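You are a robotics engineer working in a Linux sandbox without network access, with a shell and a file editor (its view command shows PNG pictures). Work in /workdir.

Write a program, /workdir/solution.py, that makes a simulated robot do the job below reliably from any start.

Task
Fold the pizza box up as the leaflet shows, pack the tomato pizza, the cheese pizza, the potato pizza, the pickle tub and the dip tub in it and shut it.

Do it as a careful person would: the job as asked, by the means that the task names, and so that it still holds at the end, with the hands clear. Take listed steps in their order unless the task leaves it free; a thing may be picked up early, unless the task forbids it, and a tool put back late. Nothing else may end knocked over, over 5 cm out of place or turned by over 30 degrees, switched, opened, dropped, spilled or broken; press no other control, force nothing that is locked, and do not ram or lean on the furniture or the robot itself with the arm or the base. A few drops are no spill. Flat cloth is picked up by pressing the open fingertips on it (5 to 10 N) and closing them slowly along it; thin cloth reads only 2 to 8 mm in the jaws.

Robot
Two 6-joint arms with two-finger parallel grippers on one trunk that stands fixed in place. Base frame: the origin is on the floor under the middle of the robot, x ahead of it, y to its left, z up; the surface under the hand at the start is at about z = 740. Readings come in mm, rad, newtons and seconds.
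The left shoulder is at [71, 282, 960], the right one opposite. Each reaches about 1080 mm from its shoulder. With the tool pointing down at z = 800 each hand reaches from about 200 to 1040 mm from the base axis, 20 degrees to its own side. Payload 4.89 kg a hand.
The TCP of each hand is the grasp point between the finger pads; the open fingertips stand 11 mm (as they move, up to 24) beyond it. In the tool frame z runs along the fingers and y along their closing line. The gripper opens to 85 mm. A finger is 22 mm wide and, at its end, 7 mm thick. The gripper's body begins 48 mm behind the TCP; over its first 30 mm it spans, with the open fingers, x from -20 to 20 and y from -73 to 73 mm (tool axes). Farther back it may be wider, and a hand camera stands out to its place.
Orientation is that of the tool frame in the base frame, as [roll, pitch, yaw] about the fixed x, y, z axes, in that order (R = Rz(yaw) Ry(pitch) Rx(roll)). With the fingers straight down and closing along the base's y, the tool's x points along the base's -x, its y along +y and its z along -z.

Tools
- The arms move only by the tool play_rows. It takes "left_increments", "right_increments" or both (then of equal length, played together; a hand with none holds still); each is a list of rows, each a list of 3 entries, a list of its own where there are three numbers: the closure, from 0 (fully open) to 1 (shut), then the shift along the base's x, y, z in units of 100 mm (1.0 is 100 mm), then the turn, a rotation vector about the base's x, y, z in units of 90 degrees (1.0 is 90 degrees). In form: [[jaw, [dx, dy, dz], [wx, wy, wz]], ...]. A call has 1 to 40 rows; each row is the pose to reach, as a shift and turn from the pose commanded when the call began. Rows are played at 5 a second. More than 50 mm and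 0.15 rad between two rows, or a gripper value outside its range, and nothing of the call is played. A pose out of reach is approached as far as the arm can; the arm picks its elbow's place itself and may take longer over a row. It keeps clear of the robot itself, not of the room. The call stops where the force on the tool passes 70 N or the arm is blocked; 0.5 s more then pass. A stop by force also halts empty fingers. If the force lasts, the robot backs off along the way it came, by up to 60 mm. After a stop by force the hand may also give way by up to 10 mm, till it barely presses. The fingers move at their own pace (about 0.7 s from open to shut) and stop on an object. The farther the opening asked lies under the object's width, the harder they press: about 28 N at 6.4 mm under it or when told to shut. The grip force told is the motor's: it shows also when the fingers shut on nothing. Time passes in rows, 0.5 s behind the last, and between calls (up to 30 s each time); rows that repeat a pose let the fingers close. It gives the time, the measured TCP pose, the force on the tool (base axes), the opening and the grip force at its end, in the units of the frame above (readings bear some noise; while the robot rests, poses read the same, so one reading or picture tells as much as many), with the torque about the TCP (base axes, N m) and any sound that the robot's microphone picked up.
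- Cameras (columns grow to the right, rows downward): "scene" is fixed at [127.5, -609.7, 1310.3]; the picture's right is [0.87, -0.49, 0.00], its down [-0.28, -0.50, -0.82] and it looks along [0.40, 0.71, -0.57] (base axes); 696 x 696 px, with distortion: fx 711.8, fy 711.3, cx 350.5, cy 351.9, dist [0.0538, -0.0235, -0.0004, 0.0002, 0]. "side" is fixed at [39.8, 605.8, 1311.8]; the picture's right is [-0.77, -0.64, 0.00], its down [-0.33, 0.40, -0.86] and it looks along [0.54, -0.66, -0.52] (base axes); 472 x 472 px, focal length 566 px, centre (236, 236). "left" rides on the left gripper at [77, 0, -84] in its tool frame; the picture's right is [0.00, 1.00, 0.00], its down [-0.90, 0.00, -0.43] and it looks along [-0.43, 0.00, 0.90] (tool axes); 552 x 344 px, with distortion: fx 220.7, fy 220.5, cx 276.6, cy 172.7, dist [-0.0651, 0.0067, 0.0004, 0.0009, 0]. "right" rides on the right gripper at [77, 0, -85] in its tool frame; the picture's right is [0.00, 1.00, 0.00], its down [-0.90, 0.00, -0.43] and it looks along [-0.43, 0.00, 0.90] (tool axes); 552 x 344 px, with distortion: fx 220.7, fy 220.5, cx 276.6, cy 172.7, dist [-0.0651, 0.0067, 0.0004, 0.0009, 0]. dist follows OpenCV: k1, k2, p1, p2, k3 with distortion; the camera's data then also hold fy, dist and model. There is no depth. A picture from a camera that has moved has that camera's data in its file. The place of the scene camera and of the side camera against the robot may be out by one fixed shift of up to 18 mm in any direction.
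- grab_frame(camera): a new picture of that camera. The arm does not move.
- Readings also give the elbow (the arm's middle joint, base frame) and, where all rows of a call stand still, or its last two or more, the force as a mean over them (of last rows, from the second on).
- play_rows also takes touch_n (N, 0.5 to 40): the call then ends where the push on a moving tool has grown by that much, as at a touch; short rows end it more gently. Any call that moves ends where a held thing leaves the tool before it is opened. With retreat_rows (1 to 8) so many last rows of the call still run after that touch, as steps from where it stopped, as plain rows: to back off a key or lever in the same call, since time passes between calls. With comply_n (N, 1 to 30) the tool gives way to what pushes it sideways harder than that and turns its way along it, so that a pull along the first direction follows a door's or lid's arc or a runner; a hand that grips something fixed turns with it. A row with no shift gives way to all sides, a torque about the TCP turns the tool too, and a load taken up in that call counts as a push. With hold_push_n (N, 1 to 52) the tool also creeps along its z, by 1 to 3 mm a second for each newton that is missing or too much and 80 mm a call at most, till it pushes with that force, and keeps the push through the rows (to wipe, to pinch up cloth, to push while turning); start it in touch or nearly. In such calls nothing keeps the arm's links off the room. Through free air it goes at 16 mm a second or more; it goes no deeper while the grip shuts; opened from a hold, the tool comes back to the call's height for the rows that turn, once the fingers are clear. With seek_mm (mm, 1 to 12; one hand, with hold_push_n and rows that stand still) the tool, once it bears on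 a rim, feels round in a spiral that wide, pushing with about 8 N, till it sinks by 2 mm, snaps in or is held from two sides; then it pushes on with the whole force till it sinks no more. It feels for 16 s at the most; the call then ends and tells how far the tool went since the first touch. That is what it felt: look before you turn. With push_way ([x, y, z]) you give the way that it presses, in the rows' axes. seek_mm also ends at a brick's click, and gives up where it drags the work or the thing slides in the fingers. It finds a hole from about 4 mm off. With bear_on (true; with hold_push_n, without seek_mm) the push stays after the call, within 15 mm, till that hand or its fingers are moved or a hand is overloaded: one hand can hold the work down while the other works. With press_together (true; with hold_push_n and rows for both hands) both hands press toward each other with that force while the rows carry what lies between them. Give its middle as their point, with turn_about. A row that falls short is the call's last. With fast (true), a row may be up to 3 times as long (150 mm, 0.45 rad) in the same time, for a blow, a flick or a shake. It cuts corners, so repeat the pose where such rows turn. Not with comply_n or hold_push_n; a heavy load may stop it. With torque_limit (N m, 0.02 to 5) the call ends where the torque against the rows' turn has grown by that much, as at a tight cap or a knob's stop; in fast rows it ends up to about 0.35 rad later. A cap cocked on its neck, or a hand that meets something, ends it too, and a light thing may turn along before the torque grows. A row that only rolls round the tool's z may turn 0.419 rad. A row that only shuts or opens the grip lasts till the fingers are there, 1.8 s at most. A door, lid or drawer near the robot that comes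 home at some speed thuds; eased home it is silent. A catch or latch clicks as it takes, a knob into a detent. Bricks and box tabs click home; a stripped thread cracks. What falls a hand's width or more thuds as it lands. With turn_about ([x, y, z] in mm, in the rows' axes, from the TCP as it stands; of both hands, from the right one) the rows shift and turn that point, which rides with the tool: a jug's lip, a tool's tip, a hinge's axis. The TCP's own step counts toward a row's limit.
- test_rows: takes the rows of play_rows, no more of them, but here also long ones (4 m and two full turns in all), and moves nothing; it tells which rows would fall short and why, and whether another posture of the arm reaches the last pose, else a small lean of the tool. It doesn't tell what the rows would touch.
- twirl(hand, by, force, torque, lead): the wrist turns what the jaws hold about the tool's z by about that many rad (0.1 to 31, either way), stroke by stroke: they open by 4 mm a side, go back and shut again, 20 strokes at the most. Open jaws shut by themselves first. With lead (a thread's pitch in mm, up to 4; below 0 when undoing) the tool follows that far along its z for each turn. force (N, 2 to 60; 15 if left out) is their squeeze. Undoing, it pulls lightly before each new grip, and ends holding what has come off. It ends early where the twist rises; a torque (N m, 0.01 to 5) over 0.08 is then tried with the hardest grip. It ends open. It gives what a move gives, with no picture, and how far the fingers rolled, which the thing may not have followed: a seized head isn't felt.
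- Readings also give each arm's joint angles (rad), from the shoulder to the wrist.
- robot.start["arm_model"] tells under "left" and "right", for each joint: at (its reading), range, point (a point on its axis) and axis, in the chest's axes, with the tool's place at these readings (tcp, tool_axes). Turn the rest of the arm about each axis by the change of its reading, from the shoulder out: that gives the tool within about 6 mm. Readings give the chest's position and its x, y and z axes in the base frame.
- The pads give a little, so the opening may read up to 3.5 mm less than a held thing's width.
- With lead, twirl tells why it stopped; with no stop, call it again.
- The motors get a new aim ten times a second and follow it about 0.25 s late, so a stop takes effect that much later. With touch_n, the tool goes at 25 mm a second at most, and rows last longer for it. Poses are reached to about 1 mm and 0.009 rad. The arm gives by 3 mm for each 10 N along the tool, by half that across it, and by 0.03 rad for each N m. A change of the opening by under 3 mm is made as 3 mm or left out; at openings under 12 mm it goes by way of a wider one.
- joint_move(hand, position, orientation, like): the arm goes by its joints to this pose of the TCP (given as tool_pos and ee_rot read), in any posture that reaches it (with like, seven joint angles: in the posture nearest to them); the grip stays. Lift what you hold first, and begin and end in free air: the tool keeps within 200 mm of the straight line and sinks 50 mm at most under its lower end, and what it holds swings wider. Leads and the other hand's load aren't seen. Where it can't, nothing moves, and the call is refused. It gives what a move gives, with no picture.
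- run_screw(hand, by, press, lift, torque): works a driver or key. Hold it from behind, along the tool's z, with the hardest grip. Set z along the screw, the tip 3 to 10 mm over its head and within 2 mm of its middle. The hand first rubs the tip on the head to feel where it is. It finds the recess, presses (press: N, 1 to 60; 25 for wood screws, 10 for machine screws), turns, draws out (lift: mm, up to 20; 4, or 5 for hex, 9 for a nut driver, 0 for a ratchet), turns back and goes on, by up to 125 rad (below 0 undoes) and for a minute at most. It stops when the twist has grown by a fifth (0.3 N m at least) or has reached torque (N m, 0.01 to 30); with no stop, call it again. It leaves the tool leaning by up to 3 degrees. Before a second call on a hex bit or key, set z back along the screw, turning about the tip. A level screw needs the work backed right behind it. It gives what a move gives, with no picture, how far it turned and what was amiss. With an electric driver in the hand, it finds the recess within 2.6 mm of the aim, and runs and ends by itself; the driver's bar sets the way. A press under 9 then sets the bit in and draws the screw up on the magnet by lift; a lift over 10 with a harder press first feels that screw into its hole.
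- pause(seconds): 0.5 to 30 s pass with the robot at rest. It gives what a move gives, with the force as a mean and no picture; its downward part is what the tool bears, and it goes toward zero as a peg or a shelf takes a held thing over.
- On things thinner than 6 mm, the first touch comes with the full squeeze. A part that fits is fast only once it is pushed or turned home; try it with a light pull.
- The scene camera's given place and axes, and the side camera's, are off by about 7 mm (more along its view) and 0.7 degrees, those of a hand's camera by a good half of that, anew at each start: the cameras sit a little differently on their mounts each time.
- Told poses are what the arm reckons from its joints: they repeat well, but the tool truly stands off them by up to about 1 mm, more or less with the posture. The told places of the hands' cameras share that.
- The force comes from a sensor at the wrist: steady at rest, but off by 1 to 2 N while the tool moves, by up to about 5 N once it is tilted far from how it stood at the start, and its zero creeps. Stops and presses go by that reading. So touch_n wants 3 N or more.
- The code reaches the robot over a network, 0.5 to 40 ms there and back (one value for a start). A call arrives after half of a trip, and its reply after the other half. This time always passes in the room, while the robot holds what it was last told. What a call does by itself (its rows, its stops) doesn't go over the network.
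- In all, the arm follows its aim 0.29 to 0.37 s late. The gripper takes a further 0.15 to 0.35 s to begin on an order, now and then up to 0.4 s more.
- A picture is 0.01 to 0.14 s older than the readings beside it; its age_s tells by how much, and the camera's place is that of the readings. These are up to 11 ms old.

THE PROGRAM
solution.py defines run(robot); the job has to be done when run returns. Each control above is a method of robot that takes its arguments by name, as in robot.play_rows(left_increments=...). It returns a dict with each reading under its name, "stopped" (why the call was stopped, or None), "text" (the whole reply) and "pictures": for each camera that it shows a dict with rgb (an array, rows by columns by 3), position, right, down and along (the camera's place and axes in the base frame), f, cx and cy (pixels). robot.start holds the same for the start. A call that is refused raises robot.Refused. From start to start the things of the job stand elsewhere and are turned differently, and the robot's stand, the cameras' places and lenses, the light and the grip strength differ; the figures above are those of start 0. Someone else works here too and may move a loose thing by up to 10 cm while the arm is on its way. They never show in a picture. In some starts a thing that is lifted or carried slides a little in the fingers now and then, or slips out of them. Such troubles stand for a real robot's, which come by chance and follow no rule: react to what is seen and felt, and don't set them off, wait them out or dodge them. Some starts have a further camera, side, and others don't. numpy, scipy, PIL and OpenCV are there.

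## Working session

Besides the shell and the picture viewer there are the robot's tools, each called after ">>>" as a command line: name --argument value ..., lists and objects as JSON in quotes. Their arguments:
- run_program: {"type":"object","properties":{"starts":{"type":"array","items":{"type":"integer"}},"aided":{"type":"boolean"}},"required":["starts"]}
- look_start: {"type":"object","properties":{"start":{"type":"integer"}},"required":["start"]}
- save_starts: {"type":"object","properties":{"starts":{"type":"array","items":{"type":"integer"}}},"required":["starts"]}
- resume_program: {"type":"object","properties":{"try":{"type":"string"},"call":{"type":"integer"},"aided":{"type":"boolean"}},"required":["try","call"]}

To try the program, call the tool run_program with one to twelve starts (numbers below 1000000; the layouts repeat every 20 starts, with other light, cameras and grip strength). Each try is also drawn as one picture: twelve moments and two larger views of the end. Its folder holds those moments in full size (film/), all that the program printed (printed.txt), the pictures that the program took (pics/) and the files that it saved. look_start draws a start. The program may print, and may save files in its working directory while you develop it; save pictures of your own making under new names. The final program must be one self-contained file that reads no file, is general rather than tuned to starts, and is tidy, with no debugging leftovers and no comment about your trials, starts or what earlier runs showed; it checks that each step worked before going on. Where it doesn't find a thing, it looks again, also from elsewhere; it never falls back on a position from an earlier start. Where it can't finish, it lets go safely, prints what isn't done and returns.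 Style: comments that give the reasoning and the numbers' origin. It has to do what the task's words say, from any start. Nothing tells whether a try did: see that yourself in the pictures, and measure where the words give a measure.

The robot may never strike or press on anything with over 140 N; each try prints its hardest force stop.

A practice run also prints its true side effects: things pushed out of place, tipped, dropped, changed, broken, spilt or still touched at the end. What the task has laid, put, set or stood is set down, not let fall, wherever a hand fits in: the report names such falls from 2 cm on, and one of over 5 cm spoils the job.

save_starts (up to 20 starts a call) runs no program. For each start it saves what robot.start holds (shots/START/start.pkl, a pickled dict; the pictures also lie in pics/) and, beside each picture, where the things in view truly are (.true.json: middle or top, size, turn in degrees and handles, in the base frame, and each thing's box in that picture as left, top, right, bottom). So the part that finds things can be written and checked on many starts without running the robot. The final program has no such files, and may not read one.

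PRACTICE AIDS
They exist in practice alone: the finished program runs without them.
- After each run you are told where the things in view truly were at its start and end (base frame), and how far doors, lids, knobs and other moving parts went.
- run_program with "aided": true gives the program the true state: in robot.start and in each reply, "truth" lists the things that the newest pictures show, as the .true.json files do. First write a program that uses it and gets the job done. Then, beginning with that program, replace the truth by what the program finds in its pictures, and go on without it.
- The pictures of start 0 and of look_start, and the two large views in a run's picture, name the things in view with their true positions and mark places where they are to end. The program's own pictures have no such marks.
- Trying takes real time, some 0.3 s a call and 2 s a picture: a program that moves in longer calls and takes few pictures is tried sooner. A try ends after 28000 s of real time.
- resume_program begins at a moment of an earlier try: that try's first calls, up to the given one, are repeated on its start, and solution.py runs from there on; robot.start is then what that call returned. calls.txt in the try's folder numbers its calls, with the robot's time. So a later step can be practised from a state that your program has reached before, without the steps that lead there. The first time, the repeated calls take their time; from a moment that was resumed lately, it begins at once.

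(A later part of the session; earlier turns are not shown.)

```bash
cd /workdir && cat src/f_tray.py
```

```text
# ------------------------------------------------------------------ leaflet steps 2 to 5: the tray

FINGER = 11.0  # half a finger's width; this narrow side is stiff, the finger's back gives way
FINGER_BACK = 13.0  # half the thickness of the shut fingers, 6 mm from their tips
WALL = SIDE_EDGE - SIDE_HINGE
INNER_WALL = INNER_HINGE - FRONT_EDGE
SIDES = [("side", s) for s in (NEAR, FAR)]
EARS = [("ear", s, t) for s in (NEAR, FAR) for t in (-1, 1)]
CHAIN = ("front", "top", "inner")
INNER_BEND = 35  # what raising the front wall's free edge off the table does to the inner crease


def rest_angle(bent):
    """A crease yields from 10 degrees on, and keeps a good half of the rest."""
    return 0.56 * (bent - 10)


def chain_edge(front, knee):
    """The inner wall's free edge.

    Of the two creases at the knee, the inner one first gives as far as it has been bent before;
    then the top one, which bears the greater moment, yields till the strip lies on the ears.
    """
    top = np.interp(knee, [0, 10 + INNER_BEND, 88 + INNER_BEND], [0, 10, 88])
    edge = np.array([0, FRONT_HINGE, CARD / 2])
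    for length, slope in ((FRONT_HINGE - TOP_HINGE, front), (TOP_HINGE - INNER_HINGE, front + top),
                          (INNER_WALL, front + knee)):
        edge = edge + length * np.array([0, -cosd(slope), sind(slope)])
    return edge


class Tray(Hands):
    def ramp(self, edge, out, slope, lean, depth, camera=X, half=FINGER):
        """The pose of shut fingers that push a panel from below or behind.

        The panel points `out` and rises by `slope`; the fingers lean outward by `lean`.  While
        the panel is flatter than the fingers its edge rests on them, `depth` above their tips;
        after that their tips bear on the panel, `depth` below its edge.
        """
        up, inward = out * sind(lean) + Z * cosd(lean), Z * sind(lean) - out * cosd(lean)
        panel, underside = out * cosd(slope) + Z * sind(slope), out * sind(slope) - Z * cosd(slope)
        tips = edge + underside * CARD / 2 - depth * (up if slope + lean < 90 else panel)
        return self.box.pose(tips - half * inward, -up, camera)

    def look_tray(self, hand, guesses=({},), free=None):
        t = self.end(hand)
        bent = {name: 8 for name in SIDES + EARS if self.folds.get(name) and self.folds[name] < 75}
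        bent.update({name: 6 for name in SIDES if self.folds.get(name)})
        return self.look(hand, [(-10, 20 + t * 170, 230), (20, 20 + t * 230, 280)], guesses,
                         {**bent, **(free or {})})

    def start_fold(self, hand, hinge, out, length, push, angle, camera=X):
        """Raise a panel that lies flat on the table; no finger fits under it.

        The finger's side presses on the cut edge and carries it up by friction along its arc.
        The crease needs 6 N at the edge and card grips with 0.48, hence about 20 N of push; the
        wall would buckle at 26 N.  Returns how far out the edge was felt, against the model.
        """
        arms = self.arms

        def pose(r, z):
            return self.box.pose(hinge + out * (r + FINGER) + Z * z, camera=camera)

        def where():
            tip = self.tip(hand) - hinge
            return tip @ out - FINGER, tip[2]

        self.brace(10 * out)
        # Come down over the card, so that the finger cannot land on food that lies close by.
        arms.go(hand, self.raised(hand, 100), pose(length - 14, 100), pose(length - 14, 30))
        arms.go(hand, pose(length - 14, 8), pose(length + 6, 7), pose(length + 6, 4), step=15)
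        arms.go(hand, pose(length + 6, -5), step=1.5, touch_n=4)
        table = where()[1]
        arms.go(hand, pose(length + 6, table + 0.8), pose(length + 4, table + 0.8))
        zero = self.force(hand)
        if arms.go(hand, pose(length - 8, table + 0.8), step=1.2, touch_n=4) != "touch":
            raise Trouble("the card's edge was not felt")
        edge = where()[0]
        # The arm gives 0.4 mm a newton, and rises a little when it pulls toward the robot.
        r, z = edge - 0.4 * push, table - 0.3 - 0.08 * push * (self.box.axes @ out)[0]
        arms.go(hand, pose(edge + 1, table), pose(r, z), SAME)
        for _ in range(2):
            load, gap = self.force(hand) - zero, where()[1] - table
            # All 3 mm of the edge must be covered, yet the table's friction must not eat the push.
            dz = -gap - 0.4 if gap > 0.25 and load[2] < 1.5 else 0.0
            if load[2] > 3 and table > -3:
                dz = (load[2] - 2) / 3
            dr = 0.3 * (load @ out - push) if abs(load @ out - push) > 0.14 * push else 0.0
            if not dz and not dr:
                break
            r, z = r + np.clip(dr, -2, 2), z + dz
            arms.go(hand, pose(r, z), SAME)
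        radius = r - edge + length
        arms.go(hand, *[pose(edge - length + radius * cosd(a), table + radius * sind(a))
                        for a in np.linspace(0, angle, angle // 10 + 1)[1:]])
        caught = (self.force(hand) - zero) @ out > 3
        arms.go(hand, pose(length + 6, 0.8 * angle), step=15)
        self.brace(2 * out)
        return edge - length if caught else None

    def fold_side(self, hand, s):
        """Bend a side wall to about 150 degrees and hold it there: it then rests upright."""
        name, t, out = ("side", s), self.end(hand), s * X
        ears = [("ear", s, end) for end in (-1, 1)]

        def done():
            self.hold(other(hand))
            # Pressed onto the flat end walls by the overbend, the ears are left splayed outward.
            guesses = [{name: a, **{ear: splay for ear in ears}}
                       for a, splay in ((0, 0), (25, 0), (55, 0), (81, -10), (93, -35))]
            self.look_tray(hand, guesses, {name: 10, **{ear: 15 for ear in ears}})
            return self.folds[name] > 89

        def arc(a, shift=0.0):
            # Work in line with the holder while the finger is low, then pass beside its gripper.
            y = t * np.interp(a, [34, 58], [-12, 52])
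            edge = np.array([s * (SIDE_HINGE + shift + WALL * cosd(a)), y, CARD / 2 + WALL * sind(a)])
            return self.ramp(edge, out, a, np.interp(a, [25, 75], [25, 0]), 10)

        def act(attempt):
            start, felt = self.folds[name], 0.0
            if start < 17:
                start = rest_angle(58)
                felt = self.start_fold(hand, np.array([s * SIDE_HINGE, -t * 12, 0]), out, WALL,
                                       20 + min(attempt, 2), 58)
                if felt is None:
                    return
            else:
                self.arms.go(hand, (arc(start, 10)[0] + 70 * Z, arc(start)[1], 0.0))
            # The arm gives under the load, so 164 degrees are asked to get 148.
            angles = np.linspace(start, 164, int((164 - start) / 8) + 2)
            self.arms.go(hand, (arc(start, felt + 10)[0] + 25 * Z, arc(start)[1]), arc(start, felt + 10),
                         *[arc(a, felt) for a in angles], step=20)
            self.arms.pause(7)
            self.arms.go(hand, *[arc(a, felt) for a in range(146, 75, -14)],
                         self.box.pose((s * 125, t * 70, 90)), step=30)

        self.until("fold a side wall", done, act, tries=5)

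    def fold_ear(self, hand, s):
        """Sweep an ear round to 170 degrees, low down, where the side wall is stiffest."""
        t = self.end(hand)
        name, swept = ("ear", s, t), False

        def done():
            # An ear that is in stands before card, and so shows no outline against the table.
            self.hold(other(hand), y=self.hold_place(other(hand)), tilt=27, push=self.hold_force(hand))
            fit = self.look_tray(hand, [{name: a} for a in (45, -45, -20, 15)], {name: 10})
            if swept and (fit.support(name)[0] < 8 or self.folds[name] > 30):
                self.folds[name] = 88
            return self.folds[name] == 88

        def behind(a, z=13):
            ear, outer = np.array([-s * sind(a), t * cosd(a), 0]), np.array([s * cosd(a), t * sind(a), 0])
            clear = CARD / 2 + FINGER * abs(outer[0]) + FINGER_BACK * abs(outer[1])
            return self.box.pose(np.array([s * SIDE_HINGE, t * EAR_HINGE, z]) + 38 * ear + clear * outer)

        def act(_):
            nonlocal swept
            start = min(self.folds[name], 30) - 22
            self.arms.go(hand, behind(start, 85))
            self.arms.go(hand, behind(start, 20), *[behind(a) for a in np.linspace(start + 12, 170, 15)],
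                         *[SAME] * 5, behind(140), behind(110), behind(110, 40), behind(110, 90), step=25)
            swept = True

        self.until("fold an ear", done, act, tries=3)

    def hold_place(self, hand):
        """The lid hand holds far enough back to leave room for rolling the front wall over."""
        return 30 if hand == self.lid else 15

    def hold_force(self, worker):
        return 50 if worker == self.front else 45

    def chain_pose(self, front, knee, radius, give=0.0, off=0.0):
        """Shut fingers on the back of the inner wall, `radius` from the knee.

        give is added for what the arm yields, off holds them that far outside.
        """
        slope = front + knee
        lean = np.interp(slope, [30, 70], [12, 0])
        edge = chain_edge(front, knee) + give * np.array([0, sind(slope), cosd(slope)]) - off * Y
        depth = INNER_WALL - radius
        if slope > 180:  # the wall points downward, and the fingertips' outer edge bears on it
            return self.ramp(edge, -Y, slope, 0, depth + 2 * FINGER, -Y, -FINGER)
        depth = min(depth, edge[2] - 2.5 - 2 * FINGER * sind(lean))  # 1 mm over the table
        return self.ramp(edge, -Y, slope, lean, depth, -Y)

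    def roll_front(self, front, knee):
        """From the angles at which they rest, bring the front wall to 90 and the knee to 128 degrees.

        Of the two creases at the knee, the one that has been bent more is the softer and takes
        all further bending.  That has to be the top one, or the tabs end too high.
        """
        hand, arms, pose = self.front, self.arms, self.chain_pose

        def rise(front, top, radius):
            # The fingers creep toward the edge; sliding the other way, they would bend the knee.
            entry = pose(front, knee, radius, off=14)
            arms.go(hand, (entry[0] + 25 * Z, entry[1], 0.0), entry, *[
                pose(front + u * (top - front), knee + np.interp(u, [0, 0.3, 1], [0, 19, 14]), radius + 4 * u)
                for u in np.linspace(0, 1, 11)], step=20)

        if front < 22:
            # The edge is still too low for the fingers to reach far in behind it.
            rise(front, 66, 36)
            front = rest_angle(66)
            arms.go(hand, pose(45, knee + 10, 40), pose(front, knee, 40, off=14), step=20)
        if knee < 60:
            # Close to the knee (10 N, under which the arm gives 4 mm) the top crease bears far more.
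            rise(front, 88, 14)
            arms.go(hand, *[pose(90, k, 18, np.interp(k - knee, [16, 34], [1, 4]))
                            for k in np.linspace(knee + 16, 90, 10)], SAME, SAME, pose(90, 90, 18))
            knee = 76
        else:
            rise(front, 88, 38)
        arms.go(hand, *[pose(90, k, np.interp(k, [110, 128], [43, 47]))
                        for k in np.linspace(knee + 14, 128, 7)], step=8)

    def tuck_front(self, standing):
        """Push the inner wall in low down, then drag it down so that its tabs find the slots.

        Over the last 20 degrees the tabs scrape on the base.  Pushed in one go they bind; in
        steps of 2 mm they slide under 20 N.  At 28 N the whole box would slide.
        """
        def corner(y, z, lean=10):
            return self.box.pose(np.array([0, y + FINGER * cosd(lean), z - FINGER * sind(lean)]),
                                 np.array([0, -sind(lean), -cosd(lean)]), -Y)

        hand, arms = self.front, self.arms
        if standing:
            arms.go(hand, corner(-60, 85, 3), corner(-60, 30, 3))
        self.brace(14 * Y)
        arms.go(hand, corner(-61, 29, 3), corner(-60, 20, 7), corner(-62, 14), corner(-66, 12.5), step=8)
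        y, waited = -66, 0
        while y > -102 and waited < 2:
            push = self.force(hand)[1]
            waited = waited + 1 if push > 22.5 else 0
            y -= 0 if waited else 2 if push > 5 else 4
            arms.go(hand, corner(y, 12.5))
        arms.go(hand, corner(y, 6.5), SAME, SAME, step=3)
        arms.go(hand, corner(y + 7, 8), corner(y + 16, 12), corner(-66, 22),
                self.box.pose((0, -62, 75), camera=-Y), step=20)
        self.brace(np.zeros(3))

    def fold_front(self):
        """Raise the front wall, roll the inner wall over the ears and press its tabs home."""
        hand, arms = self.front, self.arms
        shapes, heard = [(0, 0, 0), (0, 8, 16), (28, 8, 16), (45, 25, 20), (43, 50, 50)], arms.clicks

        def done():
            self.hold(self.lid, y=self.hold_place(self.lid), tilt=27, push=self.hold_force(hand))
            self.look_tray(hand, [dict(zip(CHAIN, shape)) for shape in shapes], {"front": 8, "top": 5})
            return self.folds["front"] > 80 and arms.clicks >= heard + 2

        def act(attempt):
            nonlocal heard
            front, knee = self.folds["front"], self.folds["top"] + self.folds["inner"]
            arms.go(hand, self.box.pose((0, -175, 160), camera=-Y))
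            if 2 * front + knee < 14:
                felt = self.start_fold(hand, TOP_HINGE * Y, -Y, TOP_HINGE - FRONT_EDGE,
                                       14 + 2 * min(attempt, 2), 54, -Y)
                if felt is None:
                    return
                self.box = self.box.at(self.box.place - np.clip(felt, -3, 3) * self.box.axes[:, 1])
                front, knee = 0, 22
            if front < 80:
                heard = arms.clicks
                self.roll_front(front, knee)
                shapes[:] = [(43, 50, 50), (90, 90, 90)]  # sprung open again, or standing
            self.tuck_front(front >= 80)
            self.seat_tabs()

        self.until("lock the front wall", done, act, tries=6)
        self.folds.update(dict.fromkeys([*CHAIN, *SIDES], 90))

    def seat_tabs(self):
        """25 N on the wall's top clicks both tabs into their slots."""
        hand, arms = self.front, self.arms
        arms.go(hand, *[self.box.pose((0, -80, z), camera=-Y) for z in (75, 58)])
        arms.go(hand, *[SAME] * 8, hold_push_n=25, push_way=[0, 0, -1])
        arms.go(hand, (arms.aim[hand][0] + 35 * Z,))
        arms.sync(hand)

    def fold_sides(self):
        # The far wall is near the edge of the arms' reach, so the nearer arm folds the walls.
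        spot = self.box.world((-SIDE_EDGE, 0, 0))
        self.worker = nearer_hand(spot)
        if self.holder != other(self.worker):
            self.withdraw(self.worker)
        for s in (FAR, NEAR):
            self.fold_side(self.worker, s)

    def fold_ears(self):
        for hand in (self.worker, other(self.worker)):
            for s in (NEAR, FAR):
                self.fold_ear(hand, s)
```

```bash
cd /workdir && cat src/g_lid.py src/j_run.py src/z_debug.py
```

```text
# ------------------------------------------------------------------ leaflet steps 6 and 7: the lid

BACK_PIVOT = np.array([0, BACK_HINGE, CARD / 2])
LID_LENGTH = FLAP_HINGE - BACK_HINGE  # back wall and lid, which stay in line till the box is shut
WINGS = [("wing", s) for s in (NEAR, FAR)]
DOUBLE_WALL = -88.2  # the middle of the locked front wall, which is 10 mm thick


def slope_axes(slope):
    """For a panel that rises by `slope` toward box y: the way along it, and its inner normal."""
    return np.array([0, cosd(slope), sind(slope)]), np.array([0, -sind(slope), cosd(slope)])


class Lid(Tray):
    def lid_slope(self):
        """The slope of the line from the back wall's crease to the flap's."""
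        R, t = panel_frames(self.folds)["lid"]
        end = R @ (FLAP_HINGE * Y + Z * CARD / 2) + t - BACK_PIVOT
        return np.degrees(np.arctan2(end[2], end[1]))

    def look_lid(self, hand, guesses=({},), free=None):
        """From above the lid's end, both wings stand out against the table."""
        bent = {name: 8 for name in [*WINGS, "flap"] if self.folds.get(name)}
        free = {"back": 10, "lid": 3, **bent, **(free or {})}
        if hand == self.front:
            return self.look(hand, [(-10, -40, 250), (20, -90, 300)], guesses, free)
        loose = (4, 1, 0.3) if self.clamped else (20, 20, 8)
        return self.look(hand, [(0, 205, 270), (0, 150, 320)], guesses, free, camera=Y, loose=loose)

    def check_jaws(self, hand, thickness, what):
        """The opening may read up to 3.5 mm short, so one card can only be told from too much."""
        if not -4 < self.arms.opening(hand) - thickness < 5:
            raise Trouble(f"the jaws do not hold {what}")

    def clamp(self, height=20):
        """Grip the front wall.  The jaws also pull the box straight, to where it is thought to be."""
        if self.clamped:
            return
        hand, arms = self.front, self.arms
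        if self.holder != self.lid:
            self.release()
            self.look_lid(hand)

        def pose(z, opening):
            return self.box.pose((0, DOUBLE_WALL, z), asked=opening)

        opening = 45.0 if height < 25 else 30.0  # with the food in, there is less room
        arms.go(hand, self.raised(hand, 100), pose(100, opening), pose(62, opening))
        if arms.go(hand, pose(height, opening), step=5, touch_n=10):
            raise Trouble("a finger met something at the front wall")
        arms.go(hand, pose(height, 0.0), SAME, SAME)
        self.check_jaws(hand, 10, "the front wall")
        self.release()
        self.clamped, self.clamp_height = True, height

    def held_at(self, box, tilt=0.0):
        """The pose of the clamping hand that puts the box there, tilted up about its front edge."""
        R, foot = turn(X, tilt), np.array([0, FRONT_HINGE - CARD / 2, 0])
        return box.pose(foot + R @ ([0, DOUBLE_WALL, self.clamp_height] - foot) + Z * tilt / 8, R @ -Z)

    def swivel(self, box, tilt=0.0):
        """Slide and turn the clamped box to that place."""
        change = box.place - self.box.place
        if np.abs(change).max() > 3:
            self.arms.go(self.front, *[self.held_at(box.at(self.box.place + u * change), tilt)
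                                       for u in np.linspace(0.1, 1, 10)])
            self.box = box

    def roomy_place(self, least):
        """Where to have the box for working on the lid.

        The lid hand leans far out over the lid's end.  Its wrist, about over (50, 430), must stay
        `least` mm ahead of the robot or the arm folds up.  If need be the box is turned by up to
        25 degrees, then pushed away by up to 25 mm: so it stays within the blank's outline.
        """
        for effort in range(51):
            box = self.home.at(self.home.place + [max(effort - 25, 0), 0, -side_of(self.lid) * min(effort, 25)])
            if box.world((50, 430, 0))[0] > least:
                break
        return box

    def raise_lid(self):
        """Tilt the box so that a finger gets under the flap, and bend the back wall up.

        The lid's weight then lets it sink back to about 35 degrees.
        """
        hand, arms, tried = self.lid, self.arms, False
        self.home = self.box

        def done():
            self.clamp()
            if tried:
                self.look_lid(hand, [{"back": a} for a in (0, 18, 35)])
            return self.lid_slope() > 24

        def under(slope, off=0.0):
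            lean = np.interp(slope, [19, 60], [35, 15])
            edge = BACK_PIVOT + (FLAP_EDGE - BACK_HINGE) * slope_axes(slope)[0] + off * Y
            return self.ramp(edge, Y, slope, lean, 30, half=FINGER_BACK + 1)

        def act(attempt):
            nonlocal tried
            tried, start = True, max(self.lid_slope() - 2, 17)
            tilt = 17 if self.lid_slope() < 19 else 0  # the lid sags by 6 degrees
            self.withdraw(hand, 240)
            arms.go(self.front, *[self.held_at(self.box, tilt * u) for u in (0.25, 0.5, 0.75, 1)])
            self.swivel(self.roomy_place(410), tilt)
            entry = under(start + 2, 45)
            arms.go(hand, (entry[0] + 110 * Z, entry[1]), entry)
            arms.go(hand, under(start), step=15)
            arms.move({self.front: [self.held_at(self.box)], hand: [under(start + 3)]}, swing=3)
            arms.go(hand, *[under(a) for a in np.linspace(start + 11, 100 + 5 * attempt, 10)], *[SAME] * 10)
            arms.go(hand, *[under(a) for a in range(92, 35, -8)], under(34, 40))

        self.until("raise the lid", done, act)

    def roll_wing(self, s):
        """Grip the wing by its outer end, along its crease, and roll it in by 114 degrees."""
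        hand, arms, low, high = self.lid, self.arms, self.lid_slope(), 58

        def pose(angle, opening, out=0.0, slope=high):
            along, normal = slope_axes(slope)
            tip = (BACK_PIVOT + s * (WING_HINGE + 30 * cosd(angle)) * X + 30 * sind(angle) * normal
                   + (188 + out) * along)
            along, normal = slope_axes(high)
            return self.box.pose(tip, -along, cosd(angle) * X + s * sind(angle) * normal, asked=opening)

        start, rest = max(self.folds.get(("wing", s), 0), 0), rest_angle(114) + 4
        arms.go(hand, pose(start, 80.0, 100, low + 6))
        # Open fingers are 13 mm shorter than shut ones, so they go in that much deeper.
        arms.go(hand, pose(start, 80.0, 75, low), pose(start, 80.0, -20, low), step=35)
        arms.go(hand, pose(start, 70.0, -14, (low + high) / 2), pose(start, 50.0), pose(start, 0.0), SAME, SAME)
        self.check_jaws(hand, CARD, "the wing")
        arms.go(hand, *[pose(a, 0.0) for a in np.linspace(start, 114, 16)[1:]], *[SAME] * 10,
                *[pose(a, 0.0) for a in np.linspace(114, rest, 8)[1:]])
        arms.go(hand, pose(rest, 25.0), SAME, pose(rest, 25.0, 0, low + 5), pose(rest, 25.0, 70, low + 5))

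    def crimp_wing(self, s, seconds):
        """Squeeze the wing flat onto the lid, one finger behind the lid and one outside the wing."""
        hand, arms, low, high, inset = self.lid, self.arms, self.lid_slope(), 55, 22

        def pose(line, opening, x=-inset, slope=high, tool=high, depth=192, asked=None):
            """The jaws' closing line stands at `line` to the lid; the rear pad bears `x` from the crease."""
            along, normal = slope_axes(slope)
            ahead, up = slope_axes(tool)
            closing, across = s * cosd(line) * X + sind(line) * up, s * sind(line) * X - cosd(line) * up
            tip = (BACK_PIVOT + s * (WING_HINGE + x) * X + depth * along - CARD / 2 * normal
                   + closing * opening / 2 + FINGER * across)
            return self.box.pose(tip, -ahead, s * across, opening, asked)

        def span(angle):
            """From the rear pad to the spot on the wing, 33 mm from its crease, that the other pad pushes."""
            return np.array([inset + 33 * cosd(angle) + CARD / 2 * sind(angle),
                             33 * sind(angle) + CARD / 2 * (1 - cosd(angle))])

        def squeeze(angle):
            # The push bends the lid sideways by up to 3 mm; the fingers lag by about 5 degrees.
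            x, z = span(angle)
            return pose(np.degrees(np.arctan2(z, x)), np.hypot(x, z),
                        -inset - np.interp(angle, [68, 95, 110, 140], [0, 3, 3, 2]),
                        asked=np.hypot(*span(angle + 5)))

        arms.go(hand, pose(35, 66, 0, low + 8, 45, 285))
        arms.go(hand, pose(35, 66, 0, low - 3, 45, 250), pose(35, 66, -5, low - 3, 45), step=35)
        arms.go(hand, pose(35, 64, -inset, low, 45), pose(36, 60, -inset, (low + high) / 2, 50),
                pose(38, 54), step=20)
        for angles in ((62, 70, 78, 86, 93), (100, 108, 116), (124, 132, 140)):
            arms.go(hand, *map(squeeze, angles))
        arms.go(hand, pose(90, 18, -inset - 8), pose(90, 6, -inset - 8, asked=0.0), SAME, SAME)
        self.check_jaws(hand, 2 * CARD, "wing and lid")
        arms.pause(seconds)
        arms.go(hand, pose(90, 40, -25), pose(75, 55), pose(55, 60), pose(45, 66),
                pose(45, 70, -15, low, 45), pose(45, 70, -5, low, 45, 290), step=25)

    def fold_wings(self):
        """The wings must rest a little past upright, so that they slip in between the side walls."""
        def measure(name, angles):
            self.look_lid(self.lid, [{name: a} for a in angles], {name: 12})
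            return self.folds[name]

        def rolled(name):
            self.clamp()
            return measure(name, (0, 30, 60)) > 45

        def crimped(name):
            # The squeeze twists the box harder than the jaws on the front wall can hold it.
            self.hold(self.front, y=-10, tilt=10)
            return measure(name, (60, 80, 97)) > 90

        for name in WINGS:
            self.until("crease a wing", lambda: rolled(name), lambda _: self.roll_wing(name[1]))
        for name in WINGS:
            self.until("fold a wing in", lambda: crimped(name),
                       lambda attempt: self.crimp_wing(name[1], 0.5 + 3 * attempt))

    def fold_flap(self):
        """Grip the flap by its edge and roll it in by 112 degrees; it then rests at 55."""
        hand, arms = self.lid, self.arms

        def done():
            self.clamp()
            self.look_lid(hand, [{"flap": a} for a in (0, 28, 55)], {"flap": 12})
            return self.folds["flap"] > 42

        def pose(slope, angle, opening, out=0.0, lead=0.0):
            tip = BACK_PIVOT + LID_LENGTH * slope_axes(slope)[0] + (19 + out) * slope_axes(slope + angle)[0]
            return self.box.pose(tip, -slope_axes(slope + angle + lead)[0], asked=opening)

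        def act(_):
            low, start, rest = self.lid_slope(), max(self.folds["flap"], 0), rest_angle(112)
            arms.go(hand, pose(low + 10, start, 80.0, 75, 15))
            arms.go(hand, pose(low, start, 80.0, 55, 15), pose(low, start, 80.0, 0, 15), step=35)
            arms.go(hand, pose(low, start, 0.0, 0, 15), SAME, SAME)
            self.check_jaws(hand, CARD, "the flap")
            arms.go(hand, *[pose(low + u * (29 - low), start + u * (112 - start), 0.0)
                            for u in np.linspace(0.2, 1, 12)], *[SAME] * 10,
                    *[pose(29 + u * (low - 29), 112 + u * (rest - 112), 0.0) for u in np.linspace(0, 1, 7)[1:]])
            arms.go(hand, pose(low, rest, 40.0), SAME, SAME, pose(low, rest, 40.0, 60))

        self.until("fold the flap", done, act)
        self.withdraw(hand, 280)
        self.swivel(self.home)  # back where the lid was clear of the food


def run(robot):
    job = Closing(robot)
    steps = [
        ("find the blank", job.survey),
        ("fold the side walls up", job.fold_sides),
        ("fold the four ears in", job.fold_ears),
        ("roll the front wall over and lock it", job.fold_front),
        ("raise the back wall and lid", job.raise_lid),
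        ("fold the lid's wings in", job.fold_wings),
        ("fold the lid's flap in", job.fold_flap),
        ("pack the pizzas and tubs", job.pack),
        ("shut the box", job.shut),
    ]
    for k, (_, step) in enumerate(steps):
        try:
            step()
        except Exception as trouble:  # whatever it was, the hands must not stay on the work
            job.let_go()
            print(f"Stopped: {trouble}. Not done: {'; '.join(what for what, _ in steps[k:])}.")
            return
    print("The box is folded, packed and shut.")
# ---- development harness (never part of the final program)
import json,pickle,time,base64,traceback
np.set_printoptions(precision=1,suppress=True,linewidth=200)
class Spy:
    def __init__(s,r,n): s.r=r; s.n=n; s.Refused=r.Refused; s.start=r.start; s.T={}; s.t=r.start['t']; s.log=open('log.txt','w',buffering=1)
    def __getattr__(s,k):
        f=getattr(s.r,k)
        def g(**kw):
            out=f(**kw); s.n+=1; s.t=out.get('t',s.t)
            if k=='grab_frame': s.T={t['name'].replace('pizza box ',''):t for t in out.get('truth',[])}
            return out
        return g
def short(n): return n if isinstance(n,str) else n[0][0]+{1:'N',-1:'F'}[n[1]]+({1:'b',-1:'f'}[n[2]] if len(n)>2 else '')
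def truename(n,mirror):
    if isinstance(n,str): return {'front':'front wall','top':'wall top','inner':'inner wall','back':'back wall','lid':'lid','flap':'lid flap'}.get(n)
    lr='right' if (n[1]>0)!=mirror else 'left'
    return lr+' '+('side' if n[0]=='side' else 'lid wing' if n[0]=='wing' else ('back' if n[2]>0 else 'front')+' ear')
def draw(fit):
    out=[]
    for rim,m in zip(fit.rims,fit.misses):
        im=rim.view.rgb.astype(np.uint8).copy()
        for p,f,h,e in zip(rim.pixels,rim.found,rim.hidden,m):
            cv2.circle(im,tuple(int(v) for v in np.round(p)),1,(0,255,0) if f and abs(e)<1.5 else (0,0,255) if h else (255,0,0),-1)
        out.append(im)
    return np.hstack(out)[...,::-1]
FINE={}
def harness(robot,cls,steps,state=None):
    spy=Spy(robot,0); j=cls(spy); L=lambda *a: print(spy.n,'%.0f'%spy.t,*a,file=spy.log)
    if state:
        d=pickle.loads(base64.b64decode(state)); spy.n=d.pop('n'); j.arms.aim=d.pop('aim'); j.arms.clicks=d.pop('clicks'); pl=d.pop('box'); hm=d.pop('home',None); j.home=Box(*hm,mirror=pl[1]) if hm is not None else None; j.__dict__.update(d); j.box=Box(*pl[0],mirror=pl[1])
    mv=j.arms.move
    def move(paths,**kw):
        import sys
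        fr=sys._getframe(1); names=[]
        while fr and len(names)<2:
            if fr.f_code.co_name not in ('go','bear','act','done','<lambda>'): names.append(fr.f_code.co_name)
            elif fr.f_code.co_name in ('act','done') and not names: names.append(fr.f_code.co_qualname.split('.')[1])
            fr=fr.f_back
        n=FINE.get(names[0]); m=max(map(len,paths.values()))
        if n and m>n and 'touch_n' not in kw and 'hold_push_n' not in kw:
            for a in range(0,m,n): one({h:list(p[a:a+n]) or [SAME] for h,p in paths.items()},names,kw); peek()
            return None
        res=one(paths,names,kw)
        if n and 'touch_n' not in kw and m>2: peek()
        return res
    def peek():
        T={}
        for c in ('left','right','scene'):
            spy.grab_frame(camera=c); T.update(spy.T)
        ang=[]
        for n in PANELS:
            if n=='base' or n[0]=='tab': continue
            t=T.get(truename(n,j.box.mirror),{}).get('now')
            if t is not None and abs(t)>1: ang.append('%s=%.0f'%(short(n),t))
        tb=T.get('pizza box'); L('      true',' '.join(ang),np.r_[j.box.local(tb['centre'])[:2],wrap(tb['yaw']-j.box.place[2])] if tb else '')
    j.peek=peek
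    def one(paths,names,kw):
        res='!'
        try: res=mv(paths,**kw); return res
        finally:
            r=j.arms.reply; ex=[l[:200] for l in r['text'].split('\n') if l.startswith(('heard','stopped in','left hand','right hand')) and 'as much' not in l]
            L(' ',names[0],*['%s %s F%s w%.1f/%.1f'%(h[0],j.tip(h),j.force(h),r[h+'_width'],r[h+'_grip_force']) for h in paths if j.box],'hold %s'%(j.force(j.holder)-j.hold_zero) if j.holder and j.holder not in paths else '',res or '',*ex)
    j.arms.move=move
    def wrap_see(see):
        def f(views,*a,**kw):
            try: fit=see(views,*a,**kw)
            except Trouble: L('SEE failed'); raise
            T=spy.T; tb=T.get('pizza box'); s=''
            if tb: s='err %s'%np.r_[fit.box.place[:2]-tb['centre'][:2],wrap(fit.box.place[2]-tb['yaw'])]
            ang=[]
            for n in PANELS:
                if n=='base' or n[0]=='tab': continue
                t=T.get(truename(n,fit.box.mirror),{}).get('now'); e=fit.folds.get(n,0)
                if abs(e)>1 or t is not None and abs(t)>1: ang.append('%s=%.0f/%s'%(short(n),e,'?' if t is None else '%.0f'%t))
            ang+=['HELD %s'%(j.arms.measured(v.hand)[1].T@(np.array(T[n]['centre'])-j.arms.tip(v.hand))) for v in views[-1:] for n in FN if n in T and T[n]['centre'][2]>790]
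            L('SEE',fit.box.place,s,'n=%d %.2f'%fit.support(),' '.join(ang)); cv2.imwrite('see_%03d.png'%spy.n,draw(fit)); return fit
        return f
    FN=('tomato pizza','cheese pizza','potato pizza','pickle tub','dip tub')
    if hasattr(j,'spot'):
        sp=j.spot
        def spot(h,n):
            d=sp(h,n); t=spy.T.get(n); L('SPOT',n,d and d.name,d and d.centre[:2],'true',t and np.array(t['centre']),'box',t and j.box.local(t['centre']),{k:v for k,v in (t or {}).items() if 'tilt' in k}); return d
        j.spot=spot; sf=j.search_food
        def search():
            try: sf()
            finally: L('FOUND',{k[:3]:v[:2] for k,v in j.food.items()})
        j.search_food=search
    j.see=wrap_see(j.see); j.L=L; j.spy=spy
    try:
        for name in steps:
            if j.box:
                d={k:v for k,v in j.__dict__.items() if k not in ('robot','arms','see','L','spy','peek','spot','search_food')}; d.update(n=spy.n,aim=j.arms.aim,clicks=j.arms.clicks,box=(j.box.place,j.box.mirror),home=j.home.place if j.home else None)
                open('state_%s.txt'%name,'w').write(str(spy.n)+'\n'+base64.b64encode(pickle.dumps(d)).decode())
            L('STEP',name); getattr(j,name)()
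        d={k:v for k,v in j.__dict__.items() if k not in ('robot','arms','see','L','spy','peek','spot','search_food')}; d.update(n=spy.n,aim=j.arms.aim,clicks=j.arms.clicks,box=(j.box.place,j.box.mirror),home=j.home.place if j.home else None)
        open('state_end.txt','w').write(str(spy.n)+'\n'+base64.b64encode(pickle.dumps(d)).decode())
        print('ALL DONE',spy.n,'calls')
    except Trouble as e: print('FAILED in',name,e); L('FAILED',e); j.let_go()
    except Exception as e: print('CRASHED in',name,repr(e)[:100]); L('CRASHED',traceback.format_exc()[-900:])
    return j
```

```bash
cd /workdir && cat src/h_pack.py src/i_close.py
```

```text
# ------------------------------------------------------------------ packing

# name: kind, place in the box, and the side of the hand's camera (the jaws close across that way).
# In this order and layout, 3 mm or more stay between things, fingers, walls and the lid's wings.
# The food comes from the far side, so with the near side filled first none passes over another.
FOOD = {
    "tomato pizza": ("pizza", (43, 3), X),
    "cheese pizza": ("pizza", (0, 48), -Y),
    "potato pizza": ("pizza", (-43, 3), X),
    "pickle tub": ("pickle tub", (33, -51), -Y),
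    "dip tub": ("dip tub", (-34, -51), -Y),
}
# What a Disc can tell apart; of the two pale pizzas, the paler is the potato one.
LOOKS = {"tomato pizza": ["tomato pizza"], "pale pizza": ["cheese pizza", "potato pizza"],
         "pickle tub": ["pickle tub"], "dip tub": ["dip tub"]}
# kind: width, the fingertips' height on it, and the opening that grips it.  A pizza weighs 1 N and
# gives like a sponge: 9 mm under its width it is held with 1.5 to 3 N, and stays under the 7 N that
# dent it even while the jaws overshoot by their 4.5 mm.
GRIPS = {"pizza": (58.0, 5.0, 49.3), "pickle tub": (44.0, 8.0, 41.0), "dip tub": (44.0, 8.0, 41.0)}
# The food lies between the blank and the leaflet.  x, and the y of the left and the right hand.
LOOKOUTS = ((670, 200, -160), (670, 30, -340), (520, 230, -130), (520, 30, -340), (380, 200, -200))

# Yaws of the gripper, best first: at 180 its camera is on the robot's side and it is clear of the leaflet.
YAWS = [180 + way * angle for angle in range(0, 106, 15) for way in (1, -1)]
BENCH = (-35, -170)  # the blank's front end lay there, so the table is free


def leaning(angle):
    """The way of fingers that point down and by that angle toward x."""
    return np.array([sind(angle), 0, -cosd(angle)])


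def clearance(pose, points, load=None):
    """The least distance from the points to the upright gripper, or to the room above its parts.

    load is the width and grip height of what it holds.
    """
    position, R, opening = pose
    x, y, z = ((points - position) @ R).T
    height = reach(opening) - z
    # From and to along tool x, half width, and height over the fingertips: fingers, their links,
    # knuckles, body and camera.
    parts = [(-11, 11, opening / 2 + 13, 0), (-20, 20, opening / 2 + 22, 37), (-20, 20, 73, 48),
             (-57, 38, 45, 85), (38, 112, 20, 96)]
    if load:
        parts.append((-load[0] / 2, load[0] / 2, load[0] / 2, -load[1]))
    gaps = [np.maximum([np.maximum(x0 - x, x - x1), np.abs(y) - half, low - height], 0)
            for x0, x1, half, low in parts]
    return np.linalg.norm(gaps, axis=1).min()


class Packing(Lid):
    def obstacles(self, but):
        """Points on the rims of the box's panels and of all food but that."""
        points = [self.box.world((RIMS[name][1] + Z * CARD / 2) @ R.T + t)
                  for name, (R, t) in panel_frames(self.folds).items() if name != "base"]
        points += [place * [1, 1, 0] + Z * (TABLE + 23) + RAYS * GRIPS[FOOD[name][0]][0] / 2
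                   for name, place in self.food.items() if name != but]
        return np.concatenate(points)

    def in_box(self, place):
        return np.all(np.abs(self.box.local(place)[..., :2]) < SIDE_HINGE, -1)

    def floor(self, place):
        return CARD * self.in_box(place)

    def park(self, hand):
        """High up at the hand's own side, out of the other's way."""
        spot = np.array([500, side_of(hand) * 420, TABLE + 290])
        if np.linalg.norm(self.arms.aim[hand][0] - spot) > 10:
            self.arms.go(hand, self.raised(hand, 230), (spot, DOWN, 85.0))

    def search_food(self):
        """Look over the table from more and more places till all that is not packed has been seen."""
        views, seen = [], []
        for x, *sides in LOOKOUTS:
            self.arms.move({hand: [self.raised(hand, 250), (np.array([x, y, TABLE + 290]), DOWN, 85.0)]
                            for hand, y in zip(HANDS, sides)})
            for view in map(self.view, HANDS):
                views.append(view)
                seen += [disc for kind in KINDS for disc in find_food(view, kind, (x + 50, 0), 500)]
            self.food = {**{name: self.food[name] for name in self.packed}, **self.name_food(views, seen)}
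            if len(self.food) == len(FOOD):
                return

    def name_food(self, views, seen):
        """The places of the things that are not packed yet.

        Only what two views put in the same place, at the height of its kind, counts: that rules
        out the drawings on the leaflet.
        """
        found = {}
        for look, names in LOOKS.items():
            names = [name for name in names if name not in self.packed]
            taken, groups = [self.food[name] for name in self.packed], []
            for disc in seen:
                if disc.name == look and all(apart(disc.centre, place) > 15 for place in taken):
                    again = [Disc(view, disc.kind, disc.centre) for view in views]
                    group = [twin for twin in again if twin.name == look and apart(twin.centre, disc.centre) < 9]
                    if len(group) > 1:
                        groups.append(group)
                        taken.append(disc.centre)
            groups = sorted(groups, key=len, reverse=True)[:len(names)]
            pallors = [np.median([disc.pallor for disc in group]) for group in groups]
            # Seen alone, a pale pizza is the potato one if its pallor is over 0.07.
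            if pallors and pallors[0] > (pallors[1] if len(pallors) > 1 else 0.07):
                names.reverse()
            found.update({name: np.median([disc.centre for disc in group], 0) for name, group in zip(names, groups)})
        return found

    def spot(self, view, name):
        """Find the thing close to where it was; someone may have moved it by up to 100 mm."""
        place = self.food[name]
        discs = [disc for disc in find_food(view, FOOD[name][0], place, 125, TABLE + self.floor(place))
                 if all(apart(disc.centre, self.food[another]) > 15 for another in self.food if another != name)]
        return min(discs, key=lambda disc: apart(disc.centre, place), default=None)

    def grasp_frame(self, name, opening, height, yaws=YAWS, shifts=(0,), enough=6.0):
        """A frame under the thing whose x is the camera's side: the first that leaves enough room."""
        points = self.obstacles(name)
        frames = [Box(*(self.food[name] + shift * turn(Z, yaw)[:, 0])[:2], yaw, mirror=False)
                  for yaw in yaws for shift in shifts]
        room = [min(enough, clearance(frame.pose((0, 0, height), opening=opening), points)) for frame in frames]
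        if max(room) < 1:
            raise Trouble(f"there is no room for the fingers round the {name}")
        return frames[np.argmax(room)]

    def approach(self, hand, name, opening, height):
        """Come down over the thing in two stages, and start anew whenever it is seen elsewhere."""
        level = 230
        for _ in range(8):
            frame = self.grasp_frame(name, opening, height)
            if level == 230:
                self.arms.go(hand, self.raised(hand, level), frame.pose((0, 0, level), opening=opening))
                level = 110
            self.arms.go(hand, frame.pose((0, 0, level), opening=opening))
            disc = self.spot(self.view(hand), name)
            if disc is None:
                raise Trouble(f"the {name} is no longer there")
            shift, self.food[name] = apart(disc.centre, self.food[name]), disc.centre
            if shift > (12 if level == 110 else 4):
                level = 230
            elif level == 110:
                level = 45
            else:
                return frame.at([*disc.centre[:2], frame.place[2]])
        raise Trouble(f"the {name} does not stay put")

    def grip(self, hand, name, frame, opening, height, lean=0):
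        """Grip the thing and try the grip on a lift of 12 mm, from where a fall does no harm."""
        arms, (width, _, grip) = self.arms, GRIPS[FOOD[name][0]]

        def pose(z, asked):
            return frame.pose((0, 0, height + z), leaning(lean), X, width, asked)

        arms.go(hand, pose(27, opening))
        if arms.go(hand, pose(0, opening), step=4, touch_n=4):
            raise Trouble(f"a finger met something beside the {name}")
        arms.go(hand, (None, None, grip))  # in one row: small steps overshoot
        arms.pause(2)  # on soft food the jaws hunt for that long
        arms.go(hand, pose(12, grip), step=6)
        if self.holds(hand, 1.0):
            self.load = hand, name, frame
            return True
        if self.holds(hand):
            arms.go(hand, pose(0, grip), step=6)
        arms.go(hand, (None, None, opening))
        return False

    def pick(self, hand, name):
        width, height, _ = GRIPS[FOOD[name][0]]
        place = self.food[name]
        opening, height = width + (8 if self.in_box(place) else 14), height + self.floor(place)
        for _ in range(3):
            if self.grip(hand, name, self.approach(hand, name, opening, height), opening, height):
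                return
        raise Trouble(f"the {name} could not be gripped")

    def holds(self, hand, least=0.6):
        """The grip force reads 0.1 N in empty jaws and scatters by 0.4 N, so a doubtful one is read again."""
        forces = [self.arms.reply[hand + "_grip_force"]]
        while len(forces) < 4 and abs(np.mean(forces) - least) < 0.9 / len(forces):
            self.arms.pause(0.5)
            forces.append(self.arms.reply[hand + "_grip_force"])
        return np.mean(forces) > least

    def move_load(self, *path, **options):
        """Move the food.  Soft food can end a call as lost while still held; the grip force tells."""
        hand, name, _ = self.load
        for pose in path:
            for _ in range(3):
                ended = self.arms.go(hand, pose, **options)
                if not self.holds(hand):
                    self.load, self.fell[name] = None, self.arms.tip(hand)
                    raise Trouble(f"the {name} slipped out")
                if ended != "lost":
                    break

    def load_pose(self, frame, spot, z, camera=X):
        width, _, grip = GRIPS[FOOD[self.load[1]][0]]
        return frame.pose((*spot, z), camera=camera, opening=width, asked=grip)

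    def route(self, slot, camera):
        """The lowest clear way to above the slot, so that no fall is deep.

        It crosses the side wall where no food lies behind it; if need be it first goes round the lid.
        """
        hand, name, frame = self.load
        x, y, _ = self.box.local(frame.origin)
        side = 145 * (FAR if y > FLAP_EDGE or x < SIDE_HINGE else NEAR)  # on the near side the table may end
        beside = (side, min(slot[1], 0))
        ways = [[]] if self.in_box(frame.origin) else [[beside], [(side, min(y, 340)), beside]]
        points, load = self.obstacles(name), GRIPS[FOOD[name][0]][:2]
        for level in range(72, 240, 8):
            for way in ways:
                path = [self.load_pose(frame, (0, 0), level), *[self.load_pose(self.box, p, level) for p in way],
                        self.load_pose(self.box, slot, level, camera)]
                poses = [pose for pose in self.arms.rows({hand: path}, 15, 10)[hand] if pose[0][2] > path[0][0][2] - 1]
                if all(clearance(pose, points, load) > 10 for pose in poses):
                    return path
        raise Trouble(f"no way for the {name} is clear")

    def carry(self, slot, camera):
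        hand = self.load[0]
        self.move_load(*self.route(slot, camera), step=28)
        # From so close, the card's cut edges blur the outline; it only tells a shift of 5 mm or more.
        count, share = Fit([self.view(hand)], self.box, self.folds, loose=(0.01,) * 3, radii=(9,)).support()
        if count < 35 or share < 0.6:
            self.move_load(self.load_pose(self.box, slot, 200, camera), step=28)
            self.see([self.view(hand)])

    def set_down(self, frame, spot, camera):
        hand, name, _ = self.load
        width, height, _ = GRIPS[FOOD[name][0]]
        place = frame.world((*spot, 0))
        height += self.floor(place)
        high = self.tip(hand)[2]
        self.move_load(*[self.load_pose(frame, spot, z, camera) for z in ((high, 72) if high > 76 else ())], step=28)
        self.move_load(self.load_pose(frame, spot, height, camera), step=5, touch_n=4)
        if self.tip(hand)[2] > height + 14:  # higher than it can have slid down in the jaws
            raise Trouble(f"the {name} met something on its way down")
        self.arms.go(hand, (None, None, width + 7))
        self.load, self.food[name] = None, place
        self.arms.go(hand, (self.arms.aim[hand][0] + 22 * Z,),
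                     frame.pose((*spot, 110), camera=camera, opening=width + 7), step=22)

    def let_go(self):
        """Food that is still in the jaws is first put back where it was taken from."""
        try:
            if self.load:
                hand, _, frame = self.load
                self.arms.sync(hand)
                self.move_load(self.raised(hand, 210), self.load_pose(frame, (0, 0), 210), step=28)
                self.set_down(frame, (0, 0), X)
        except Trouble as trouble:
            print(f"While putting food back: {trouble}.")
        if self.load:
            self.arms.go(self.load[0], (None, None, 75.0))
            self.load = None
        super().let_go()

    def look_fallen(self, hand, name):
        """Look from five sides at where the thing was lost; returns its tilt, heading and middle."""
        (x, y, _), views = self.box.local(self.fell[name]), []
        for shift, camera in ((55, Y), (-55, Y), (0, X), (-55, -Y), (55, -Y)):
            spot = (np.clip(x, -90, 90) + shift, y, 210)  # clear of lid and leaflet
            self.arms.go(hand, self.raised(hand, 210), self.box.pose(spot, camera=camera, opening=85.0))
            views.append(self.view(hand))
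        score, *pose = find_fallen(views, FOOD[name][0], self.fell[name], self.floor, self.food.values())
        if score < 0.4:
            raise Trouble(f"the {name} was not found")
        return pose

    def face_up(self, hand, name):
        """From afar, a thing that leans or lies face down can pass for upright; look from just over the walls."""
        frame = self.grasp_frame(name, 66.0, 65)
        self.arms.go(hand, self.raised(hand, 210), *[frame.pose((0, 0, z), opening=66.0) for z in (210, 65)])
        disc = self.spot(self.view(hand), name)
        return disc is not None and apart(disc.centre, self.food[name]) < 7

    def tip_onto(self, bench, hand, name, frame, height, take, leave):
        """Grip the thing with the fingers leaning by `take`; put it down with them leaning by `leave`."""
        width, _, grip = GRIPS[FOOD[name][0]]
        opening = width + 12
        self.arms.go(hand, self.raised(hand, 80), frame.pose((0, 0, 80), leaning(take), opening=opening))
        if not self.grip(hand, name, frame, opening, height, take):
            raise Trouble(f"the {name} could not be gripped")
        self.load, self.fell[name] = (hand, name, bench), bench.origin
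        high = 50 if take else 110  # from elsewhere it has to clear the walls
        self.move_load(self.raised(hand, high), bench.pose((0, 0, high), leaning(take), X, width, grip),
                       bench.pose((0, 0, 45), leaning(leave), X, width, grip), step=28)
        self.move_load(bench.pose((0, 0, 3), leaning(leave), X, width, grip), step=4, touch_n=4)
        self.arms.go(hand, (None, None, opening + 8))
        self.load = None
        self.arms.go(hand, self.raised(hand, 80), bench.pose((0, 0, 110), opening=85.0), step=25)

    def set_right(self, name):
        """A thing that fell on a wall's edge may lie tipped or upside down.  Right it before the box."""
        bench = Box(*self.box.world((*BENCH, 0))[:2], 180, mirror=False)
        width = GRIPS[FOOD[name][0]][0]
        for _ in range(5):
            self.fell[name] = self.food.get(name, self.fell[name])
            hand = nearer_hand(self.fell[name])
            self.park(other(hand))
            if name in self.food and self.face_up(hand, name):
                return
            self.food.pop(name, None)
            tilt, heading, self.food[name] = self.look_fallen(hand, name)
            flat, height = abs(cosd(tilt)) > 0.9, self.food[name][2] - TABLE - 7
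            if flat and self.face_up(hand, name):
                return
            if flat and apart(self.food[name], bench.origin) < 30:
                # Onto its side, and on from there.  At 52 degrees the gripper's body is still 24 mm
                # over the table; at more than 30 the other way, the arm would meet the trunk.
                self.tip_onto(bench, hand, name, bench.at([*self.food[name][:2] - (6, 0), 180]), 11, 52, -30)
                self.tip_onto(bench, hand, name, bench, width / 2 - 5, 52, -22)
            else:
                # Held across its level diameter, it is leant toward the nearer face and tips onto that.
                # Beside a wall, the pads (22 mm wide) may sit 8 mm and 20 degrees off that diameter.
                yaws = YAWS if flat else (heading + 90) % 180 + 90 + np.array([0, 10, -10, 20, -20])
                frame = self.grasp_frame(name, width + 12, height, yaws, (0, 4, -4, 8, -8), 4.0)
                lean = 0 if flat else 30 * np.sign(sind(2 * tilt) * cosd(heading - frame.place[2]))
                self.arms.go(hand, self.raised(hand, 210), frame.pose((0, 0, 210), opening=width + 12))
                self.tip_onto(bench, hand, name, frame, height, 0, lean)
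            del self.food[name]
        raise Trouble(f"the {name} could not be set upright")

    def pack_one(self, name):
        _, slot, camera = FOOD[name]

        def placed():
            return apart(self.box.local(self.food[name]), np.array(slot)) < 6

        def act(attempt):
            if attempt:
                self.park(self.lid)
                self.look_lid(self.front)
            if attempt or name not in self.food:
                self.search_food()
            if name in self.fell:
                self.set_right(name)
            if name not in self.food:
                raise Trouble(f"the {name} was not found")
            if not placed():
                hand = nearer_hand(self.food[name])
                self.park(other(hand))
                self.pick(hand, name)
                self.carry(slot, camera)
                self.set_down(self.box, slot, camera)
                disc = self.spot(self.view(hand), name)
                if disc is None:
                    self.fell[name] = self.food[name]
                    raise Trouble(f"the {name} is not seen in its place")
                self.food[name] = disc.centre
            if placed():
                self.packed.append(name)

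        self.until(f"pack the {name}", lambda: name in self.packed, act, tries=6)

    def pack(self):
        self.release()
        self.look_lid(self.front)
        for name in FOOD:
            self.pack_one(name)

# ------------------------------------------------------------------ leaflet step 8: shutting it

BACK_WALL = LID_HINGE - BACK_HINGE


def lid_end(slope):
    """The flap's crease.  The back wall turns first; once it is upright, the lid goes on alone."""
    return (BACK_PIVOT + BACK_WALL * slope_axes(min(slope, 90))[0]
            + (FLAP_HINGE - LID_HINGE) * slope_axes(slope)[0])


class Closing(Packing):
    def swing_lid(self):
        """Push the lid over till it is 28 degrees short of shut; the wings are then inside."""
        hand, arms = self.lid, self.arms

        def behind(slope, off=0.0):
            lean = np.interp(slope, [36, 70, 125, 150], [35, 20, 20, 30])
            return self.ramp(lid_end(slope) + off * Y, Y, slope, lean, np.interp(slope, [70, 90], [30, 61]), Y)

        # A lid that has sprung open again leans forward on a back wall that leans backward.
        start = min(self.folds["back"] + self.folds["lid"] - 4, 100)
        entry = behind(start, 28 + 0.8 * max(self.folds["lid"] - 5, 0))
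        arms.go(hand, self.raised(hand, 260), (entry[0] + 130 * Z, entry[1], 0.0))
        arms.go(hand, (entry[0] + 40 * Z,), entry, *map(behind, np.linspace(start, 120, int((120 - start) / 6))),
                step=30)
        # From here on the lid presses the box down more than along, and the other hand must give way.
        self.release()
        arms.go(self.front, self.box.pose((0, -170, 80)), self.box.pose((0, -200, 150), camera=-Y), step=30)
        arms.go(hand, *map(behind, np.linspace(120, 152, 7)[1:]))

    def at_back(self, y, z):
        return self.box.pose((0, y + FINGER, z), camera=Y)

    def tuck_flap(self):
        """Steer the flap in behind the front wall, while the other hand keeps the box from sliding."""
        hand, stop, arms = self.front, self.lid, self.arms

        def on_flap(gape, bend, lean, off=0.0):
            along, normal = slope_axes(180 - gape + bend)
            up, ahead = slope_axes(90 + lean)
            return self.box.pose(lid_end(180 - gape) + 19 * along - (CARD / 2 + off) * normal + FINGER * ahead,
                                 -up, -Y)

        arms.go(hand, on_flap(28, 55, 15, 30), on_flap(28, 55, 15, 8), on_flap(27, 63, 15), step=20)
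        arms.go(stop, (arms.aim[stop][0] + self.box.axes @ [0, 20, 15],), self.at_back(120, 90),
                self.at_back(120, 25), step=30)
        arms.go(stop, self.at_back(BACK_HINGE + CARD / 2, 25), step=6)
        arms.go(hand, *[on_flap(*step) for step in (
            (25.5, 72, 14), (24, 81, 12), (22, 90, 10), (20, 98, 8), (18, 104, 7), (17, 108, 6))], step=8)
        arms.go(hand, *[on_flap(gape, 92 + gape, 6) for gape in (14, 11, 8.5)], step=5)
        here = arms.aim[hand][0]
        arms.go(hand, (here + self.box.axes @ [0, -10, 0],), (here + self.box.axes @ [0, -25, 5],), step=5)
        arms.go(hand, (here + self.box.axes @ [0, -25, 45],), step=25)
        arms.go(stop, self.at_back(110, 25), self.at_back(120, 130), step=15)

    def press_lid(self, height):
        """Push the lid down between the walls till it is level; the flap's friction then holds it."""
        def on_top(z):
            return self.box.pose((0, -62, z), camera=-Y)

        self.arms.go(self.front, self.raised(self.front, height + 20), on_top(height + 20), on_top(height), step=25)
        self.arms.go(self.front, on_top(50.5), *[SAME] * 15, step=6)
        self.arms.go(self.front, on_top(60), on_top(130), step=25)

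    def gape(self):
        return 180 - self.folds["back"] - self.folds["lid"]

    def look_shut(self):
        """Look at the box from both ends, which also takes the hands clear of it."""
        shapes = [{"back": back, "lid": lid, "flap": flap}
                  for back, lid, flap in ((88, 92, 88), (86, 85, 95), (70, 60, 60), (55, 41, 60), (35, 2, 55))]
        for height in (250, 320):
            self.arms.move({hand: [self.raised(hand, 230), self.box.pose(
                (0, self.end(hand) * 190, height), camera=self.end(hand) * Y, opening=85.0)] for hand in HANDS})
            try:
                return self.see([self.view(hand) for hand in HANDS], shapes, {"back": 6, "lid": 8, "flap": 8})
            except Trouble:
                continue
        raise Trouble("the box was not recognised")

    def shut(self):
        tried = False

        def done():
            if tried:
                self.look_shut()
            return self.gape() < 6  # up to 4 degrees, the lid's edge stays within the tray's outline

        def act(_):
            nonlocal tried
            tried = True
            # The flap is 40 mm long: at a gape under 13 degrees it is in, and only needs a press.
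            if self.gape() < 13:
                self.withdraw(self.lid, 250)
                return self.press_lid(100)
            self.withdraw(self.lid, 280)
            self.clamp(30)
            self.swivel(self.roomy_place(350))
            self.swing_lid()
            self.tuck_flap()
            self.press_lid(80)

        self.until("shut the lid", done, act)
```

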